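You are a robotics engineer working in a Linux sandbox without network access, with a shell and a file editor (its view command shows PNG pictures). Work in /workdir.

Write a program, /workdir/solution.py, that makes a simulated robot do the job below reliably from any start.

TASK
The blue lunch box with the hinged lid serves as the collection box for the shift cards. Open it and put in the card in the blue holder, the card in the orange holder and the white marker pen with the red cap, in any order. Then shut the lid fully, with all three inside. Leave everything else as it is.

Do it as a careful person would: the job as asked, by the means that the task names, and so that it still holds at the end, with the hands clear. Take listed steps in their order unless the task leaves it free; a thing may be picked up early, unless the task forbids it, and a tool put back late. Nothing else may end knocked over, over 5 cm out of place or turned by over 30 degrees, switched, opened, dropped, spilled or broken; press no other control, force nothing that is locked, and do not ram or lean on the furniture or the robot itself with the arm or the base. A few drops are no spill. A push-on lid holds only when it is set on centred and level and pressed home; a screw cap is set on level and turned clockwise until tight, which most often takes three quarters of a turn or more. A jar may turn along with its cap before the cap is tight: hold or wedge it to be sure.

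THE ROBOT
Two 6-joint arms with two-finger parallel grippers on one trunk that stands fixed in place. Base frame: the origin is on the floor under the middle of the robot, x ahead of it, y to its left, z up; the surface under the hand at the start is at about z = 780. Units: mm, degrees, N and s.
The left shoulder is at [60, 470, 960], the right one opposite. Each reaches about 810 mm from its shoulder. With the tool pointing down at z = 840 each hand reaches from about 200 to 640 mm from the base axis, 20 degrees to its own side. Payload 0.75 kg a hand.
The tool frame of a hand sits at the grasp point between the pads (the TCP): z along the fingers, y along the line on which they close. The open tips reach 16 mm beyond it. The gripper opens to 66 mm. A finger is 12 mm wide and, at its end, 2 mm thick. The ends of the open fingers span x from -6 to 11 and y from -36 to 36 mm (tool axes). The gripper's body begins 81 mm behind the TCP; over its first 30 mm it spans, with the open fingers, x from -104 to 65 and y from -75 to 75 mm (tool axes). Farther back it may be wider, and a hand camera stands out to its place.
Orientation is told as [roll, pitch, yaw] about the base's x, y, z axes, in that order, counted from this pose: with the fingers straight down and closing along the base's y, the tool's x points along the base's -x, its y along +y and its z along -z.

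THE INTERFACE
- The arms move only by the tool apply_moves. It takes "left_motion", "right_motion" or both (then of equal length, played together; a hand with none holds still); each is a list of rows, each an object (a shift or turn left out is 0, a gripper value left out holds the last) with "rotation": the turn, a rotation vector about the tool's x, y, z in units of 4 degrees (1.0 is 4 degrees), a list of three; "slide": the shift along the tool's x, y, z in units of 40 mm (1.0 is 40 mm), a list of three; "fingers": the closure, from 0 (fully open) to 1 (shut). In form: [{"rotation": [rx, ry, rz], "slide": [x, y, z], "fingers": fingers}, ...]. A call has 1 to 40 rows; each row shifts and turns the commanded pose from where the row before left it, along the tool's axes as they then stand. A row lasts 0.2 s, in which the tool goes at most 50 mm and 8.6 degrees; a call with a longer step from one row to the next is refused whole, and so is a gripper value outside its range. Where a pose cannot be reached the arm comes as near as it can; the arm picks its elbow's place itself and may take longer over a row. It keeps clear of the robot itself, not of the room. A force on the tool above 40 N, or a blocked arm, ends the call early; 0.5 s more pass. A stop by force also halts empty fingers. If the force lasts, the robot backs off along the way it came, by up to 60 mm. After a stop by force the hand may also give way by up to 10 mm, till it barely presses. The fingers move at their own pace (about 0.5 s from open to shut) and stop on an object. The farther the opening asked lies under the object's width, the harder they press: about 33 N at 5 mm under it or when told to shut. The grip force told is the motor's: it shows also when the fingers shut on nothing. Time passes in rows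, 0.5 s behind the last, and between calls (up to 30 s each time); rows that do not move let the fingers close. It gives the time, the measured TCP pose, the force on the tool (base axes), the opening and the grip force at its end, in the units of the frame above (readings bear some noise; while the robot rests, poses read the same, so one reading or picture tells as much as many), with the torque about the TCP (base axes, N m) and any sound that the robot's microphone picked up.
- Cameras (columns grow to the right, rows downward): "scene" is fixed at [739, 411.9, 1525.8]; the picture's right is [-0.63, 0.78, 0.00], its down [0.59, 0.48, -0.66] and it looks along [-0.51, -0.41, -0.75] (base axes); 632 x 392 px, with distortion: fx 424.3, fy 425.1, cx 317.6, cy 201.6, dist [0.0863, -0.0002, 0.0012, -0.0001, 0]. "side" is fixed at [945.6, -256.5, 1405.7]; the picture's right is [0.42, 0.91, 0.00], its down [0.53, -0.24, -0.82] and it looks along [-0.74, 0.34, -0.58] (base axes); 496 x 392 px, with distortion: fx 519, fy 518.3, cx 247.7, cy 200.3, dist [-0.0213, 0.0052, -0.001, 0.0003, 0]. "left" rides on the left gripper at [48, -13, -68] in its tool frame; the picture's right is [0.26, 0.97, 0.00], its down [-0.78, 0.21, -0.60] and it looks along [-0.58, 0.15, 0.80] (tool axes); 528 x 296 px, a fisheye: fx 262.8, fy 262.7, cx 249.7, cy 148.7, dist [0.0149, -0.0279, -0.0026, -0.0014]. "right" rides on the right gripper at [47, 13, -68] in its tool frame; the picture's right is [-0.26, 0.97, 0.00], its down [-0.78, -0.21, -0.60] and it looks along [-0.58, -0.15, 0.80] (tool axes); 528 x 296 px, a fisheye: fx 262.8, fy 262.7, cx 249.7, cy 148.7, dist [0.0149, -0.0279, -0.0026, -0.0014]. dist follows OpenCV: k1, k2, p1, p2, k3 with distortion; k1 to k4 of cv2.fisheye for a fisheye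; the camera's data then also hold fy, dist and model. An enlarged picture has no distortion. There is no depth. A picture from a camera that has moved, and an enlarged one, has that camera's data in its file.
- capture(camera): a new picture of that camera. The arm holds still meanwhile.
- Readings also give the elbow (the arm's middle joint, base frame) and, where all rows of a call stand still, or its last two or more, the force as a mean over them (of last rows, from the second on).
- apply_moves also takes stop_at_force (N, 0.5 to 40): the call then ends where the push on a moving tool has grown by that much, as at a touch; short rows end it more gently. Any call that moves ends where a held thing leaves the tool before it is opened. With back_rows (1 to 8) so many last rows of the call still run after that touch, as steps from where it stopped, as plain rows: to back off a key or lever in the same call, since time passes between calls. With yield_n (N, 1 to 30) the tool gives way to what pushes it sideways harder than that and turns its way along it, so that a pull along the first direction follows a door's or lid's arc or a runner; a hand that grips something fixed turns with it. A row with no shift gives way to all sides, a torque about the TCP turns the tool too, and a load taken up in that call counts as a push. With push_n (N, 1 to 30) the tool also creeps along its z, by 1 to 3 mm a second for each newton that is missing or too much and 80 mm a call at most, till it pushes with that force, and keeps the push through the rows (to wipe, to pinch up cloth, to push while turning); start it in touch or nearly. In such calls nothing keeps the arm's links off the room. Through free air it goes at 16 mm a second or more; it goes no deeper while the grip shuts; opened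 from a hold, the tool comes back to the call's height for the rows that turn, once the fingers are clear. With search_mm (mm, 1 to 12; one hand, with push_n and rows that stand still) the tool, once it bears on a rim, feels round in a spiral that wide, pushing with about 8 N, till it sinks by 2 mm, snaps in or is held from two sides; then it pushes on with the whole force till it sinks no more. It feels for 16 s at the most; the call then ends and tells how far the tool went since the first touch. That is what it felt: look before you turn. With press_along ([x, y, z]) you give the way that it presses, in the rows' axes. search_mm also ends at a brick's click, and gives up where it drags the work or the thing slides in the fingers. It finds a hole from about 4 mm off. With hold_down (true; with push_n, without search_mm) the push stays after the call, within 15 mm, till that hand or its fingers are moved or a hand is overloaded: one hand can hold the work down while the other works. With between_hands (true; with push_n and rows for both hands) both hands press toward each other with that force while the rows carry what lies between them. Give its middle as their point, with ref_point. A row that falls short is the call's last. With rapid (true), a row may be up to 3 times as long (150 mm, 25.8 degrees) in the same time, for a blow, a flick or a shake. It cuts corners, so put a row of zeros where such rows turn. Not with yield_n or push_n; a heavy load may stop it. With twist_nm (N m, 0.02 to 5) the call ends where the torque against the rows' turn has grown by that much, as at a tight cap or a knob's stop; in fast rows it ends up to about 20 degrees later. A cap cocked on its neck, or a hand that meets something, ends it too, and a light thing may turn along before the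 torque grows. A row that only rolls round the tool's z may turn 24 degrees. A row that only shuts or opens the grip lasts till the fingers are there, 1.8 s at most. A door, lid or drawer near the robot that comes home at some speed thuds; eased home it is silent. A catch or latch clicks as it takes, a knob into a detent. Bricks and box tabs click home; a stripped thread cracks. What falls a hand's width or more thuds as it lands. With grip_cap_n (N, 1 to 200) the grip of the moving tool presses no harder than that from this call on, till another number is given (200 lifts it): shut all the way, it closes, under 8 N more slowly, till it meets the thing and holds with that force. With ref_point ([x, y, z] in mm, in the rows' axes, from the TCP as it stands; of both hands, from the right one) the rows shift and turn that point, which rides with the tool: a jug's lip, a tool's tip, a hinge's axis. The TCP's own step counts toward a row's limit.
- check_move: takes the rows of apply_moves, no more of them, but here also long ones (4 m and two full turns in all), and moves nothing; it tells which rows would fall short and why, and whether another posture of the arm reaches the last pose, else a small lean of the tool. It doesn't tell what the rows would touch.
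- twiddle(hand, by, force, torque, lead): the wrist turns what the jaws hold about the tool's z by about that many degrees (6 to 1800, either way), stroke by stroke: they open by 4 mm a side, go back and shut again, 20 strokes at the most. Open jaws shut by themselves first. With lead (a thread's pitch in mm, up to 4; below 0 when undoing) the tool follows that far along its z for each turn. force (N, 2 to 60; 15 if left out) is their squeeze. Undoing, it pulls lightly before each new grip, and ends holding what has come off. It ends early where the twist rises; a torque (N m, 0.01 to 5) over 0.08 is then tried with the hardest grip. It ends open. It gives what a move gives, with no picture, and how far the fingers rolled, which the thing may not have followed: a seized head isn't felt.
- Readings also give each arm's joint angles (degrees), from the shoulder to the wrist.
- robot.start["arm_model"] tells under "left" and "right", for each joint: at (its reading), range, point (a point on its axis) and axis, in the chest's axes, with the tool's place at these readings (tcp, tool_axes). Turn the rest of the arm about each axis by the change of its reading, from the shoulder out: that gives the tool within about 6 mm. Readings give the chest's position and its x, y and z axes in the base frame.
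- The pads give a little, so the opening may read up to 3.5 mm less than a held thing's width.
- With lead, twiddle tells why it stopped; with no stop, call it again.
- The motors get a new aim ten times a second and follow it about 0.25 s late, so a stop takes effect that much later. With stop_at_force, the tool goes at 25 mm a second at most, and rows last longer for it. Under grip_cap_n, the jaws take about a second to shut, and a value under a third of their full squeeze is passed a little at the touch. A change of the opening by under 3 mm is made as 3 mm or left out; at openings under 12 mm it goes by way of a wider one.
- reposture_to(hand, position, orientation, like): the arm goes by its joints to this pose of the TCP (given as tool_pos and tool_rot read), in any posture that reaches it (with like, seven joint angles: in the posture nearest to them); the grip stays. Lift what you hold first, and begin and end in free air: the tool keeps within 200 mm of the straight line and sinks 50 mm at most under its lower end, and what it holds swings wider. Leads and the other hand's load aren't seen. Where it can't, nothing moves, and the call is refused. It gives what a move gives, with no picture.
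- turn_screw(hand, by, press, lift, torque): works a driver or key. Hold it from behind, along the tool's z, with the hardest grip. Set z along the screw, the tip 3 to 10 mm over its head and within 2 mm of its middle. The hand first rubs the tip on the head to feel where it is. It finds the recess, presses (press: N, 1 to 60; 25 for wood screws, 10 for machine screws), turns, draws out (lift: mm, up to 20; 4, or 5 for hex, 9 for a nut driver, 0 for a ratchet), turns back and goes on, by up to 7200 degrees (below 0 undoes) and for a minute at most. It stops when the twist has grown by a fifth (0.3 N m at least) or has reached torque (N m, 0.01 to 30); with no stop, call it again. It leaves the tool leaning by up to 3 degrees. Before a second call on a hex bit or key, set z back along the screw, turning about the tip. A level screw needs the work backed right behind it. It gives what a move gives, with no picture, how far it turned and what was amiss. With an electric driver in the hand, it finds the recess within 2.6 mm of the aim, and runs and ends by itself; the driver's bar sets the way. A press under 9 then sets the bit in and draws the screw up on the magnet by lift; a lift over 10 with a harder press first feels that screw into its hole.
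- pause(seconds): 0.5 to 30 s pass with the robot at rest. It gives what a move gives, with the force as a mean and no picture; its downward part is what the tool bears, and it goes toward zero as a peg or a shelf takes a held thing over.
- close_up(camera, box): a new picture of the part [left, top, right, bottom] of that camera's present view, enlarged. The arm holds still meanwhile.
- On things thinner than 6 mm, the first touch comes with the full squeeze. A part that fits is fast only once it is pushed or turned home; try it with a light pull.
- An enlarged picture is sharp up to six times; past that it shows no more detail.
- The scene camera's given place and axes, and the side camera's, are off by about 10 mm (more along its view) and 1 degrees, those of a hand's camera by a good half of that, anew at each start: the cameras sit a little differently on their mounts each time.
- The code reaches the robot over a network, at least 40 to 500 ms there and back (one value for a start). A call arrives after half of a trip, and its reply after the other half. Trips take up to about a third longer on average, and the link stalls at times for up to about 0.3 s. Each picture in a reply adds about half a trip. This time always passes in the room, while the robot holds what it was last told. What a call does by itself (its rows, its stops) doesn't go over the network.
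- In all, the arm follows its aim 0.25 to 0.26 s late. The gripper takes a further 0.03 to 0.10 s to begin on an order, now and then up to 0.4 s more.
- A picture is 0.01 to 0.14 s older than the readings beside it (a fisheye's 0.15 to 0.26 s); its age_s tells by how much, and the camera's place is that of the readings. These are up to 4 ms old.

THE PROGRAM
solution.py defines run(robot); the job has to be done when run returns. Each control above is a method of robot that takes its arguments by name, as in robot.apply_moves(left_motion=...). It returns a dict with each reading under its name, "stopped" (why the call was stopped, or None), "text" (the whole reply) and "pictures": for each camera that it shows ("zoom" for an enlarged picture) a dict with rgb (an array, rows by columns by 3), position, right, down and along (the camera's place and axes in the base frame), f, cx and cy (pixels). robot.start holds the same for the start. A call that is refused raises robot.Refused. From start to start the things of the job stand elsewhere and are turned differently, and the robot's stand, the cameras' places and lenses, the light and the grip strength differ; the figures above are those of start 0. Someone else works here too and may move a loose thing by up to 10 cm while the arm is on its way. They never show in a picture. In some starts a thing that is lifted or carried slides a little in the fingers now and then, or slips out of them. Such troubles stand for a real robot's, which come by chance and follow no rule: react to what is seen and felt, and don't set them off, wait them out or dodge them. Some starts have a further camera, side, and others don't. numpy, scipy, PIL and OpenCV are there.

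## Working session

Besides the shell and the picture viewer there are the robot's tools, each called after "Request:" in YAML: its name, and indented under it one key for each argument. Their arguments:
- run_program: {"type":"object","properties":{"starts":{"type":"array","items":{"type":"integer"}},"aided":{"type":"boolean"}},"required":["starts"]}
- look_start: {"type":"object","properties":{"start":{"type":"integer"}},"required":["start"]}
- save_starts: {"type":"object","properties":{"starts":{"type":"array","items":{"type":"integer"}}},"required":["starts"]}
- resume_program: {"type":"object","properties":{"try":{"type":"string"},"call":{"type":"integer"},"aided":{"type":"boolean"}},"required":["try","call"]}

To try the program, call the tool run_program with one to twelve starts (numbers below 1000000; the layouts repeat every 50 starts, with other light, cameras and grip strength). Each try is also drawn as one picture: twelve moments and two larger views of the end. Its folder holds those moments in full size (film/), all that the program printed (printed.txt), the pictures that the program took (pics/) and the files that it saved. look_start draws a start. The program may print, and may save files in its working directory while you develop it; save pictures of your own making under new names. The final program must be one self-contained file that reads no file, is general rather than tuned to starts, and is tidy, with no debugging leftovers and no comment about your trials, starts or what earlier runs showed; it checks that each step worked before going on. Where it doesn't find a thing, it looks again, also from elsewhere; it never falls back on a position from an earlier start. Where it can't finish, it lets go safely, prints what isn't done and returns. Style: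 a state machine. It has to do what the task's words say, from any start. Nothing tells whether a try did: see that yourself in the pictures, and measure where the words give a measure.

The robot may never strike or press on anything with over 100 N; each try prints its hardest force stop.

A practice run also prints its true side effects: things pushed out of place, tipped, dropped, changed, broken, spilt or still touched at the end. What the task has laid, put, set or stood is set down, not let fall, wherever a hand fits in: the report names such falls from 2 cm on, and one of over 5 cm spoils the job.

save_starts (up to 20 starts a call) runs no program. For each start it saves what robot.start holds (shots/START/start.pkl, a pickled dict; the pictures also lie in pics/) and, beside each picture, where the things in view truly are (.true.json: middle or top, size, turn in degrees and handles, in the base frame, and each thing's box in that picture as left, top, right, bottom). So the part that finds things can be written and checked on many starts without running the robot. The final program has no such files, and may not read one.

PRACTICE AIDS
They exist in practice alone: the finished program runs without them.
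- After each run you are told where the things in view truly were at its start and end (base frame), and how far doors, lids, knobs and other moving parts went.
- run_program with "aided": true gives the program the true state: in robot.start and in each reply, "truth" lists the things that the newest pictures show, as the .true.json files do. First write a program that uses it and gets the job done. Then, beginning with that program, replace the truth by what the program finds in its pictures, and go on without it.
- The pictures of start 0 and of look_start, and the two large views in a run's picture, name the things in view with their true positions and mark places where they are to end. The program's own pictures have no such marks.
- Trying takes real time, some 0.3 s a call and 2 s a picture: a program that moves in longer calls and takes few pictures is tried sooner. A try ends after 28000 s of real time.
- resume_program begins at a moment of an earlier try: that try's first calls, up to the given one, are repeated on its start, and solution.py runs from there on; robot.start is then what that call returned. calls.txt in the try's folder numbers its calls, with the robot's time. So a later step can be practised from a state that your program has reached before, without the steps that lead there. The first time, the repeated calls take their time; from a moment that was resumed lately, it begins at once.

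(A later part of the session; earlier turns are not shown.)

```bash
cd /workdir && cat src/p7_job.py
```

```text
# ---------------------------------------------------------------- the job

SCAN = cuboid((330, 560), (220, 0, -220), (0,))
LIMITS = {'find_box': 3, 'search': 12, 'aim': 16, 'pick': 16, 'stow': 16, 'drag': 12,
          'open_lid': 7, 'shut_lid': 7, 'make_room': 8, 'recover': 14}


def shift_between(old, new):
    return (new - old) * [1, 1, 0]


def nearest_turn(place, reference, period):
    """The same place of a symmetric thing, with the yaw that is nearest to a reference's."""
    return np.array([place[0], place[1], reference[2] + wrap(place[2] - reference[2], period)])


def align(view, fit, place):
    """Moves a view so that the thing fitted in it comes to stand at a given place."""
    view.move(fit.tilt, view.pivot, fit.lift * Z)
    view.move(turn(2, wrap(place[2] - fit.place[2], 180)), fit.place * [1, 1, 0], shift_between(fit.place, place))


def mean_place(fits, reference, period):
    places = [nearest_turn(fit.place, reference, period) for fit in fits]
    return np.average(places, axis=0, weights=[fit.support ** 2 + 0.01 for fit in fits])


class Job:
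    """The state machine: each state is a method that does one step and returns the next state.

    find_box -> survey -> choose -> drag | open_lid | aim | pick | shut_lid | press_lid | finish
    aim -> pick -> stow, or pick -> set_down
    Every step leads back to survey, which checks what it did; a thing that it misses leads to search.
    Every setback leads to recover. clear_rim and make_room free a thing that has fallen at the box.
    """

    def __init__(self, robot):
        self.robot, self.scene = robot, Scene()
        self.arms = {hand: Arm(robot, hand) for hand in HANDS}
        self.cameras = {}
        self.overview = None
        self.home = self.berth = self.plan = self.error_at_box = self.wedged = None
        self.front, self.carry_tries, self.presses = 0.0, 0, 0
        self.box_touched, self.latched = False, True
        self.ruled_out = {name: [] for name in ITEMS}
        self.lost, self.fell_at_box = {}, []
        self.counts, self.misses, self.relays = Counter(), Counter(), Counter()
        self.setbacks = Setback, robot.Refused, ValueError, cv2.error

    def run(self):
        state = self.find_box
        while state is not None:
            name = state.__name__
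            self.counts[name] += 1
            if self.counts[name] > LIMITS.get(name, np.inf):
                print(f'Giving up: too many tries at {name}.')
                state = self.finish
                continue
            try:
                state = state()
            except self.setbacks as setback:
                print(f'Setback in {name}: {setback}')
                state = self.recover

    # ------------------------------------------------------------ moving and looking

    def go(self, arm, position, axes):
        arm.route(plan_route(self.scene, arm, position, axes))

    def park(self, but=None):
        for hand, arm in self.arms.items():
            if hand != but and norm(arm.position - PARK[hand]) > 25:
                if self.scene.box is None:
                    arm.line(PARK[hand], DOWN, step=25)
                else:
                    self.go(arm, PARK[hand], DOWN)
                arm.grip(OPEN_WIDTH)

    def take_arm(self, hand):
        self.park(but=hand)
        return self.arms[hand]

    def capture(self, camera):
        return View(self.robot.capture(camera=camera)['pictures'][camera])

    def aligned_views(self):
        """New pictures from the fixed cameras, with the cameras' corrected places."""
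        views = [self.capture(camera) for camera in self.cameras]
        for view, known in zip(views, self.cameras.values()):
            view.position, view.axes, view.doubt = known.position, known.axes, (0.05, 0.5)
        return views

    def look_from(self, lookout):
        if lookout.cost >= HOPELESS:
            raise Setback('there is no place from which to look')
        arm = self.take_arm(lookout.hand)
        self.go(arm, lookout.position, lookout.axes)
        return arm.look()

    def lookout_over(self, points):
        """Where one of the hand cameras can see these points from high up."""
        turns = [turn(2, yaw) @ turn(1, tilt) @ DOWN for tilt in (0, -25, 25) for yaw in (0, -45, 45, -90, 90, -135, 135)]
        above = points.mean(0) * [1, 1, 0] + [-50, 0, TABLE]
        return cheapest(plan_look(self.scene, arm, points, above, turns, (180, 220), 0.9) for arm in self.arms.values())

    def find_item(self, view, name, centre, radius, yaws=None):
        """A thing's Fit, or None; a card that has left the fingers may also lie face down."""
        fits = [find(view, ITEMS[name], centre, radius, yaws)]
        if name in self.lost and name in BACKS and radius < BENCH_RADIUS:
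            back = find(view, BACKS[name], centre, radius, yaws)
            fits.append(back if back is not None and back.score * back.support > 0.35 else None)
        return best_fit(fits)

    def sight_item(self, arm, name, position, axes, heights):
        """Measures a loose thing, and the hand's own error, from near a work pose; returns the view."""
        scene, place = self.scene, self.scene.loose[name]
        view = self.look_from(plan_look(scene, arm, item_points(name, place)[0], position, axes, heights, 0.95))
        view.hide(scene.box_shape().parts(scene.box))
        fit = self.find_item(view, name, place, 35, place[2] + np.arange(-18, 19, 6))
        if fit is None or fit.support < 0.3:
            self.ruled_out[name].append(scene.loose.pop(name))
            raise Setback(f'the {name} is not where it was')
        arm.correct(view, fit.tilt, fit.lift)
        scene.loose[name] = fit.place
        return view

    def sight_box(self, arm, position, axes, heights):
        """Measures the box, and the hand's own error, from near a work pose; returns a Fit, or None if it is poor."""
        scene = self.scene
        turns = [axes] + [axes @ turn(axis, angle) for axis in (0, 1) for angle in (-20, 20)]
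        rim = on_table(scene.box, rounded_ring(76, 112, 30, BOX_RIM))
        view = self.look_from(plan_look(scene, arm, rim, position, turns, heights, 0.8))
        fit = Fit(view, scene.box_shape(), scene.box, slack=26, doubt=(12, 12, 5))
        if fit.support < 0.45 or norm(shift_between(scene.box, fit.place)) > 30 or abs(fit.place[2] - scene.box[2]) > 9:
            return None
        self.adopt(arm, view, fit)
        return fit

    def adopt(self, arm, view, fit):
        """Corrects a hand by its Fit of the box, whose yaw the fixed cameras know better."""
        yaw = turn(2, wrap(self.scene.box[2] - fit.place[2], 180))
        arm.correct(view, yaw @ fit.tilt, fit.lift)
        fit.place = (view.pivot + yaw @ (fit.place * [1, 1, 0] - view.pivot)) * [1, 1, 0] + self.scene.box * Z

    def play(self, stroke, place, bearing=0.0):
        """Plays a stroke on its thing, which stands at this place; with a bearing, it first feels for its top."""
        arm = self.arms[stroke.hand]
        positions = on_table(place, in_place(stroke.place, stroke.positions))
        axes = turn(2, place[2] - stroke.place[2]) @ stroke.axes
        arm.grip(stroke.width)
        self.go(arm, positions[0], axes[0])
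        if stroke.name == 'box' and self.box_has_moved():
            raise Setback('the box has been moved')
        arm.settle(positions[1], axes[1])
        self.box_touched |= stroke.name == 'box'
        arm.clicked = False
        if bearing:
            arm.touch_down(positions[2] + bearing * Z, axes[2], bearing)
        arm.line(positions[2:-1], axes[2:-1], step=5, touching=True)
        arm.line(positions[-1], axes[-1], step=6, touching=True)

    def approach(self, stroke):
        """Sights the box from near the start of a stroke on it."""
        if stroke.cost >= HOPELESS:
            raise Setback('the box is out of reach')
        fit = self.sight_box(self.arms[stroke.hand], stroke.positions[1], stroke.axes[1], (40, 70, 100, 130))
        if fit is None:
            raise Setback('the box is not where it was')
        return fit

    # ------------------------------------------------------------ states that look

    def find_box(self):
        """Finds the box and its front, and aligns the fixed cameras by it."""
        scene, anywhere = self.scene, (BENCH, 400, np.arange(0, 180, 15), 0.55)
        self.park()
        views = {camera: self.capture(camera) for camera in self.robot.start['pictures'] if camera not in HANDS}
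        fits = {camera: fit for camera, view in views.items() if (fit := find_lunch_box(view, SHUT_BOX, *anywhere))}
        if not fits:
            views = {hand: arm.look() for hand, arm in self.arms.items()}
            fits = {hand: fit for hand, view in views.items() if (fit := find_lunch_box(view, SHUT_BOX, *anywhere))}
        if not fits:
            raise Setback('no camera shows the box')
        best = best_fit(fits.values()).place
        fits = {camera: fit for camera, fit in fits.items() if (np.abs(nearest_turn(fit.place, best, 180) - best) < (70, 70, 7)).all()}
        scene.box = mean_place(fits.values(), best, 180)
        self.front = sum(self.front_by_zoom(camera, fit) for camera, fit in fits.items() if camera not in HANDS)
        for camera, fit in fits.items():
            align(views[camera], fit, scene.box)
            views[camera].hide(SHUT_BOX.parts(scene.box))
        self.cameras = {camera: views[camera] for camera in fits if camera not in HANDS}
        scene.gauge = find_gauge([views[camera] for camera in fits])[1]

        lookout = self.lookout_over(on_table(scene.box, rounded_ring(95, 130, 30, BOX_RIM)))
        self.overview = self.look_from(lookout)
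        fit = find_lunch_box(self.overview, SHUT_BOX, scene.box, 60, scene.box[2:], 0.5)
        if fit is None:
            raise Setback('the hand camera does not show the box')
        self.front += front_evidence(fit)
        self.adopt(self.arms[lookout.hand], self.overview, fit)
        shift = shift_between(scene.box, fit.place)
        for view in self.cameras.values():
            view.move(np.eye(3), view.pivot, shift)
        scene.box, scene.gauge = scene.box + shift, scene.gauge + shift
        self.home = scene.box
        self.weigh_front(0)
        return self.survey

    def front_by_zoom(self, camera, fit):
        pixels = fit.view.project(fit.as_seen(fit.x, cuboid((-95, 95), (-130, 130), (0, BOX_TOP))))
        window = np.clip([np.nanmin(pixels, 0), np.nanmax(pixels, 0)], 0, fit.view.rgb.shape[1::-1])
        view = View(self.robot.close_up(camera=camera, box=window.astype(int).ravel().tolist())['pictures']['zoom'])
        return front_evidence(Fit(view, SHUT_BOX, nearest_turn(fit.place, self.scene.box, 180)))

    def weigh_front(self, evidence):
        """Adds evidence on which side the lip is; turns the box's frame round, and tells so, if it is the other."""
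        self.front += evidence
        wrong = self.front < 0
        if wrong:
            self.front, self.scene.box, self.berth = -self.front, self.scene.box + 180 * Z, None
        return wrong

    def survey(self):
        """With the hands out of the way, sees how the box, its lid and the loose things stand."""
        scene = self.scene
        self.park()
        views = self.aligned_views()
        if not self.track_box(views):
            views = [self.look_from(self.lookout_over(footprint('box', scene.box)[::7]))]
            if not self.track_box(views):
                raise Setback('no camera shows the box')
        if scene.lid_open and self.fell_at_box:
            return self.clear_rim
        for name in ITEMS:
            if name not in scene.stowed and not self.track_item(name, views) and name not in scene.loose:
                self.note_inside(name, views)
        scene.map_bench(views + [self.overview])
        if self.wedged is not None:
            return self.make_room
        return self.choose if set(self.wanted()) <= set(scene.loose) else self.search

    def wanted(self):
        """The things that are still to go in, but for those that every search has missed."""
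        return [name for name in ITEMS if name not in self.scene.stowed and self.misses[name] < (4 if name in self.lost else 2)]

    def box_fits(self, views, shape, support=0.0):
        """The box as these views show it, within reach of its last place."""
        box = self.scene.box
        return [fit for view in views if (fit := find_lunch_box(view, shape, box, 260, box[2] + np.arange(-45, 46, 15), support))]

    def track_box(self, views):
        """Notes where the box stands and whether its lid is open; tells whether the views show that."""
        scene = self.scene
        shut, opened = self.box_fits(views, SHUT_BOX), self.box_fits(views, OPEN_BOX)
        is_open = sum(fit.score * fit.support for fit in opened) > 0.85 * sum(fit.score * fit.support for fit in shut)
        fits = opened if is_open else shut
        support = max((fit.support for fit in fits), default=0)
        if support < 0.4:
            return False
        scene.lid_open = is_open
        self.note_box(mean_place([fit for fit in fits if fit.support > 0.7 * support], scene.box, 360 if is_open else 180))
        self.latched &= not is_open
        return True

    def box_has_moved(self):
        """Whether the fixed cameras, past the hand, show the box at another place; if so, that place is noted."""
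        scene, views = self.scene, self.aligned_views()
        fits = (Fit(view, scene.box_shape(), scene.box, slack=8, doubt=(8, 8, 3)) for view in views)
        if any(fit.support > 0.5 and norm(fit.x[:2]) < 12 for fit in fits):
            return False
        fit = best_fit(self.box_fits(views, scene.box_shape(), 0.42 if scene.lid_open else 0.6))
        return fit is not None and self.note_box(nearest_turn(fit.place, scene.box, 360))

    def note_box(self, place):
        """Takes over the box's place and tells whether it is a new one."""
        shift = shift_between(self.scene.box, place)
        moved = norm(shift) > 15
        if moved:
            self.berth = None
            if not self.box_touched:
                self.home = self.home + shift
        self.scene.box, self.box_touched = place, False
        return moved

    def whereabouts(self, name):
        """The circle in which to look for a thing: round its last place, round where it fell, or the whole bench."""
        if name in self.scene.loose:
            return self.scene.loose[name], 130
        if name in self.lost and self.misses[name] < 2:
            return self.lost[name], 180
        return BENCH, BENCH_RADIUS

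    def track_item(self, name, views):
        """Notes where these views show a loose thing; tells whether they do."""
        scene, fits = self.scene, []
        for view in map(copy.copy, views):
            view.seen = view.seen.copy()
            view.hide(scene.box_shape().parts(scene.box))
            for other, place in scene.loose.items():
                if other != name:
< truncated lines 303-316 >
...[1, 1, 0]]
        areas = [on_table(centre, rounded_ring(110, 130, 60, 0)) for centre in centres]
        if scene.lid_open:
            areas.insert(0, on_table(scene.box, cuboid((-45, 0, 45), (-80, -40, 0, 40, 80), (BOX_FLOOR,))))
        for area in areas:
            lookout = self.lookout_over(area)
            if lookout.cost < HOPELESS:
                views = [self.look_from(lookout)]
                if self.track_item(name, views) or self.note_inside(name, views):
                    return self.survey
        self.ruled_out[name].clear()
        self.misses[name] += 1
        if self.misses[name] == 1 and name in self.lost and self.at_box(self.lost[name]):
            self.wedged = self.lost[name]
        return self.survey

    def at_box(self, point):
        return within(self.scene.box, HALF['box'] + 60, point)

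    def note_inside(self, name, views):
        """Whether a view shows a thing in the open box; if so, it counts as stowed."""
        scene, shapes = self.scene, [(ITEMS[name], 0.43)]
        if name in self.lost and name in BACKS:
            shapes.append((BACKS_IN_BOX[name], 0.7))
        for view in map(copy.copy, views if scene.lid_open else []):
            view.move(np.eye(3), view.pivot, -(BOX_FLOOR + 3) * Z)
            for shape, least in shapes:
                score, place = search(view, shape, scene.box, 85, surround='not table')
                if score > least and within(scene.box, HALF['box'] - 4, on_table(place, np.zeros(3))):
                    scene.stowed[name] = in_place(scene.box, on_table(place, np.zeros(3)))
                    return True
        return False

    # ------------------------------------------------------------ the state that decides

    def choose(self):
        scene = self.scene
        if not self.wanted():
            if scene.lid_open:
                return self.shut_lid
            if not self.latched and self.presses < 2:
                return self.press_lid
            if not self.latched and self.counts['shut_lid'] < 4:
                self.fell_at_box = list(self.lost)
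                return self.open_lid
            if norm(shift_between(scene.box, self.home)) > 28:
                return self.slide_box(self.home)
            return self.finish
        if scene.lid_open:
            self.berth = scene.box
        elif self.berth is None:
            self.berth = plan_berth(scene)
        plans = [self.plan_item(scene, name) for name in self.wanted()]
        if scene.lid_open:
            self.plan = next((plan for plan in plans if plan.cost < FEASIBLE), cheapest(plans))
            if self.plan.cost > FEASIBLE and (state := self.work_round(self.plan)):
                return state
        else:
            moves = [plan for plan in plans if plan.cost < HOPELESS and (isinstance(plan, Stroke) or not plan.into_box)]
            if not moves:
                return self.slide_box(self.berth) if norm(shift_between(scene.box, self.berth)) > 18 else self.open_lid
            self.plan = cheapest(moves)
        if isinstance(self.plan, Stroke):
            return self.drag
        return self.aim if self.plan.into_box else self.pick

    def work_round(self, plan):
        """The next state, if there is a better course than a plan that is tight with the lid open."""
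        scene, name = self.scene, plan.name
        shut = copy.copy(scene)
        shut.lid_open = False
        if self.counts['shut_lid'] < 2 and self.plan_item(shut, name).cost < min(plan.cost - 2, 2 * FEASIBLE):
            return self.shut_lid
        if plan.cost > 2 * FEASIBLE and self.at_box(scene.loose[name]) and self.counts['make_room'] < 5:
            self.wedged = scene.loose[name]
            return self.make_room
        if plan.cost >= HOPELESS:
            print(f'What looks like the {name} is out of reach.')
            self.ruled_out[name] += 2 * [scene.loose.pop(name)]
            return self.search
        return None

    def plan_item(self, scene, name):
        """Straight into the box if that is easy; else by way of a better spot."""
        loading = scene.loading(self.berth)
        plan = plan_fetch(loading, name)
        if plan.cost > (EASY if self.relays[name] < 3 else 2 * FEASIBLE):
            relay = plan_relay(scene, loading, name)
            if relay.cost + 0.7 < plan.cost:
                plan = relay
            if plan.cost > 2 and HANDLING[name] is CARD:
                drag = plan_card_drag(scene, loading, name)
                if drag.cost + 0.7 < plan.cost:
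                    plan = drag
        return plan

    def slide_box(self, place):
        spots = cuboid((0,), (0,), (BOX_TOP,))
        self.plan = plan_fingertips(self.scene, 'box', spots, shift_between(self.scene.box, place), DRAG_DEPTH, 0)
        return self.drag

    # ------------------------------------------------------------ states that act

    def drag(self):
        """Slides a card or the shut box under the fingertips."""
        stroke = self.plan
        if stroke.name == 'box':
            self.play(stroke, self.approach(stroke).place, DRAG_DEPTH)
        else:
            self.sight_item(self.arms[stroke.hand], stroke.name, stroke.positions[1], stroke.axes[1], (40, 70))
            self.play(stroke, self.scene.loose[stroke.name], DRAG_DEPTH)
        self.relays[stroke.name] += 1
        return self.survey

    def open_lid(self):
        stroke = plan_lid(self.scene, self.scene.box, (Opening, Hooking))
        fit = self.approach(stroke)
        if self.weigh_front(front_evidence(fit)):
            return self.survey
        self.play(stroke, fit.place)
        self.berth = None
        return self.survey

    def aim(self):
        """Measures the open box from where the hand will come, while the hand is still empty."""
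        arm = self.arms[self.plan.hand]
        position, axes = grip_pose(self.plan.name, self.plan.spot, BOX_FLOOR, self.plan.grip)
        fit = self.sight_box(arm, position, axes, (80, 110, 140))
        if fit is None and self.box_has_moved():
            return self.survey
        self.error_at_box = arm.twist, arm.lift, 0 if fit is None else fit.place - self.scene.box
        return self.pick

    def pick(self):
        """Measures a thing from close by, twice, and takes it up."""
        scene, name = self.scene, self.plan.name
        arm, handling = self.arms[self.plan.hand], HANDLING[name]
        for heights in ((90, 120), (45, 60)):
            position, axes = grip_pose(name, self.plan.place, 0, self.plan.grip)
            view = self.sight_item(arm, name, position, axes, heights)
            loading = scene.loading(self.berth)
            if self.plan.into_box:
                plan = plan_fetch(loading, name, [arm.hand], view)
            else:
                plan = plan_relay(scene, loading, name, [arm.hand], view)
            if plan.cost >= HOPELESS:
                raise Setback(f'the {name} is out of reach')
            self.plan = plan
        position, axes = grip_pose(name, self.plan.place, 0, self.plan.grip)
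        scene.failed_grips[name].append(axes[:, 2])
        arm.grip(handling.opening)
        arm.line(position + 40 * Z, axes)
        arm.settle(position + (SIZE[name][2] + 10) * Z, axes)
        early = abs(axes[2, 1]) * (handling.opening - SIZE[name][1]) / 2
        arm.touch_down(position + early * Z, axes, 2 * early + handling.press)
        arm.load, self.carry_tries = (item_points(name, scene.loose.pop(name))[0] - position) @ axes, 0
        arm.grip(0)
        self.check_grip(arm)
        arm.line(position + CARRY_HEIGHT * Z, axes, step=8, touching=True)
        self.check_grip(arm)
        scene.failed_grips[name].clear()
        return self.stow if self.plan.into_box else self.set_down

    def holds(self, arm):
        return arm.load is not None and abs(arm.width - SIZE[self.plan.name][1] + 1) < 5

    def check_grip(self, arm):
        if not self.holds(arm):
            raise Setback(f'the {self.plan.name} is not in the fingers')

    def carry(self, arm, positions, axes, costs=0):
        """Carries the held thing, low and level if possible, to the best of these poses; returns its number."""
        cost, goal, track, turns = plan_transport(self.scene, arm, positions, axes, costs)
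        if cost < np.min(costs) + FEASIBLE:
            arm.line(track[::2], turns[::2], step=28)
        else:
            goal = np.argmin(costs)
            self.go(arm, positions[goal], axes[goal])
        self.check_grip(arm)
        return goal

    def lay(self, arm, place, level):
        """Brings the held thing over a place, lowers it onto what lies at that level, lets go and rises again."""
        name = self.plan.name
        position, axes = grip_pose(name, place, level, self.plan.grip)
        above = position * [1, 1, 0] + arm.position * Z
        arm.line([above, above, position + 2 * Z], axes, step=(22, 22, 7), touching=True)
        self.check_grip(arm)
        if arm.position[2] > position[2] + 15:
            raise Setback(f'the {name} came down on something')
        arm.grip(min(HANDLING[name].opening, SIZE[name][1] + 14))
        arm.load = None
        arm.line(position + 70 * Z, axes, touching=True)
        arm.grip(OPEN_WIDTH)

    def put_back(self):
        """Turns the plan into one that lays the held thing where it was taken from."""
        self.plan = self.plan._replace(spot=self.plan.place, into_box=False)
        return self.set_down

    def set_down(self):
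        name, arm = self.plan.name, self.arms[self.plan.hand]
        positions, axes = grip_poses(name, self.plan.spot, self.plan.grip, CARRY_HEIGHT)
        self.carry(arm, positions[0], axes[0])
        self.lay(arm, self.plan.spot, 0)
        self.scene.loose[name] = self.plan.spot
        self.relays[name] += 1
        return self.survey

    def stow(self):
        """Takes the held thing to the box, close over the rim and down to the floor, and looks whether it is there.

        A click on the way means that the lid has fallen shut.
        """
        scene, name, arm = self.scene, self.plan.name, self.arms[self.plan.hand]
        arm.twist, arm.lift, offset = self.error_at_box
        costs, gates, axes, places, levels = plan_crossings(scene.loading(scene.box + offset), arm, name, self.plan.grip)
        arm.clicked = False
        best = self.carry(arm, gates - (CROSSING_HEIGHT - CARRY_HEIGHT) * Z, axes, costs)
        arm.settle(gates[best], axes[best])
        if arm.clicked:
            scene.lid_open = False
            return self.put_back()
        if self.box_has_moved():
            return self.stow
        self.box_touched = True
        self.lay(arm, places[best], levels[best])
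        points = item_points(name, places[best], levels[best])[0]
        self.note_inside(name, [self.look_from(plan_look(scene, arm, points, arm.position, axes[best], (5, 30), 1))])
        return self.survey

    def shut_lid(self):
        """Lets the lid down; the click of its catch tells that it is shut."""
        stroke = plan_lid(self.scene, self.scene.box, (Shutting,))
        self.play(stroke, self.approach(stroke).place)
        self.latched, self.presses, self.berth = self.arms[stroke.hand].clicked, 0, None
        return self.survey

    def press_lid(self):
        """Presses the lid home near its lip."""
        spots = cuboid((48, 25), (0, -45, 45), (BOX_TOP,))
        self.presses += 1
        stroke = plan_fingertips(self.scene, 'box', spots, np.zeros(3), 10 + 3 * self.presses, norm(spots - spots[0]) / 100)
        self.play(stroke, self.approach(stroke).place)
        self.latched = self.arms[stroke.hand].clicked
        return self.survey

    def clear_rim(self):
        """Looks whether a thing that fell lies across the rim and, if so, rakes it into the box."""
        scene, name = self.scene, self.fell_at_box.pop()
        rim = on_table(scene.box, rim_points(0))
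        view = self.look_from(self.lookout_over(rim[np.argsort(norm(rim - self.lost[name]))[:70]]))
        spot = rim_cover(Fit(view, OPEN_BOX, scene.box, slack=26, doubt=(12, 12, 5)))
        if spot is not None and self.counts['clear_rim'] < 8:
            self.fell_at_box.append(name)
            inward, (start, depth, length) = -unit(spot * [1, 0.5, 0]), HANDLING[name].rake
            stroke = plan_fingertips(scene, 'box', spot + start * inward, length * turn(2, scene.box[2]) @ inward, depth, 0)
            self.play(stroke, self.approach(stroke).place)
        return self.survey

    def make_room(self):
        """Shuts the box and slides it away from a thing that lies or leans against its wall."""
        if self.scene.lid_open:
            return self.shut_lid
        point, self.wedged = self.wedged, None
        return self.slide_box(plan_retreat(self.scene, point))

    # ------------------------------------------------------------ states that end a step or the job

    def back_off(self, arm):
        """Draws a hand back from whatever it may touch, and notes where its load fell if that is gone."""
        arm.read(self.robot.pause(seconds=0.5))
        if self.holds(arm):
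            arm.grip(0)
        if arm.load is not None and not self.holds(arm):
            name = self.plan.name
            self.lost[name], self.misses[name] = arm.position + arm.axes @ arm.load.mean(0), 0
            if self.scene.lid_open and self.at_box(self.lost[name]):
                self.fell_at_box.append(name)
            arm.load = None
            arm.grip(min(arm.width + 16, OPEN_WIDTH))
        rise = TABLE + (110 if arm.load is None else 75) - arm.position[2]
        if rise > 0:
            arm.line(arm.position + rise * unit(Z - arm.axes[:, 2]), touching=True)

    def recover(self):
        """Frees the hands and goes on with what one still holds; at the third try, that is put back."""
        for arm in self.arms.values():
            self.back_off(arm)
            if arm.load is not None:
                self.carry_tries += 1
                if self.carry_tries > 2:
                    return self.put_back()
                return self.stow if self.plan.into_box else self.set_down
        return self.find_box if self.home is None else self.survey

    def finish(self):
        """Lays down what a hand still holds, clears the hands and tells what isn't done."""
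        try:
            for arm in self.arms.values():
                self.back_off(arm)
                if arm.load is not None:
                    self.put_back()
                    self.set_down()
            self.park()
        except self.setbacks as setback:
            print(f'The hands could not be parked: {setback}')
        undone = [f'the {name} is not in the box' for name in ITEMS if name not in self.scene.stowed]
        if not self.latched:
            undone.append('the lid is not shut')
        print('Not done: ' + '; '.join(undone) + '.' if undone else 'Done: both cards and the pen are in the shut box.')


def run(robot):
    Job(robot).run()
```

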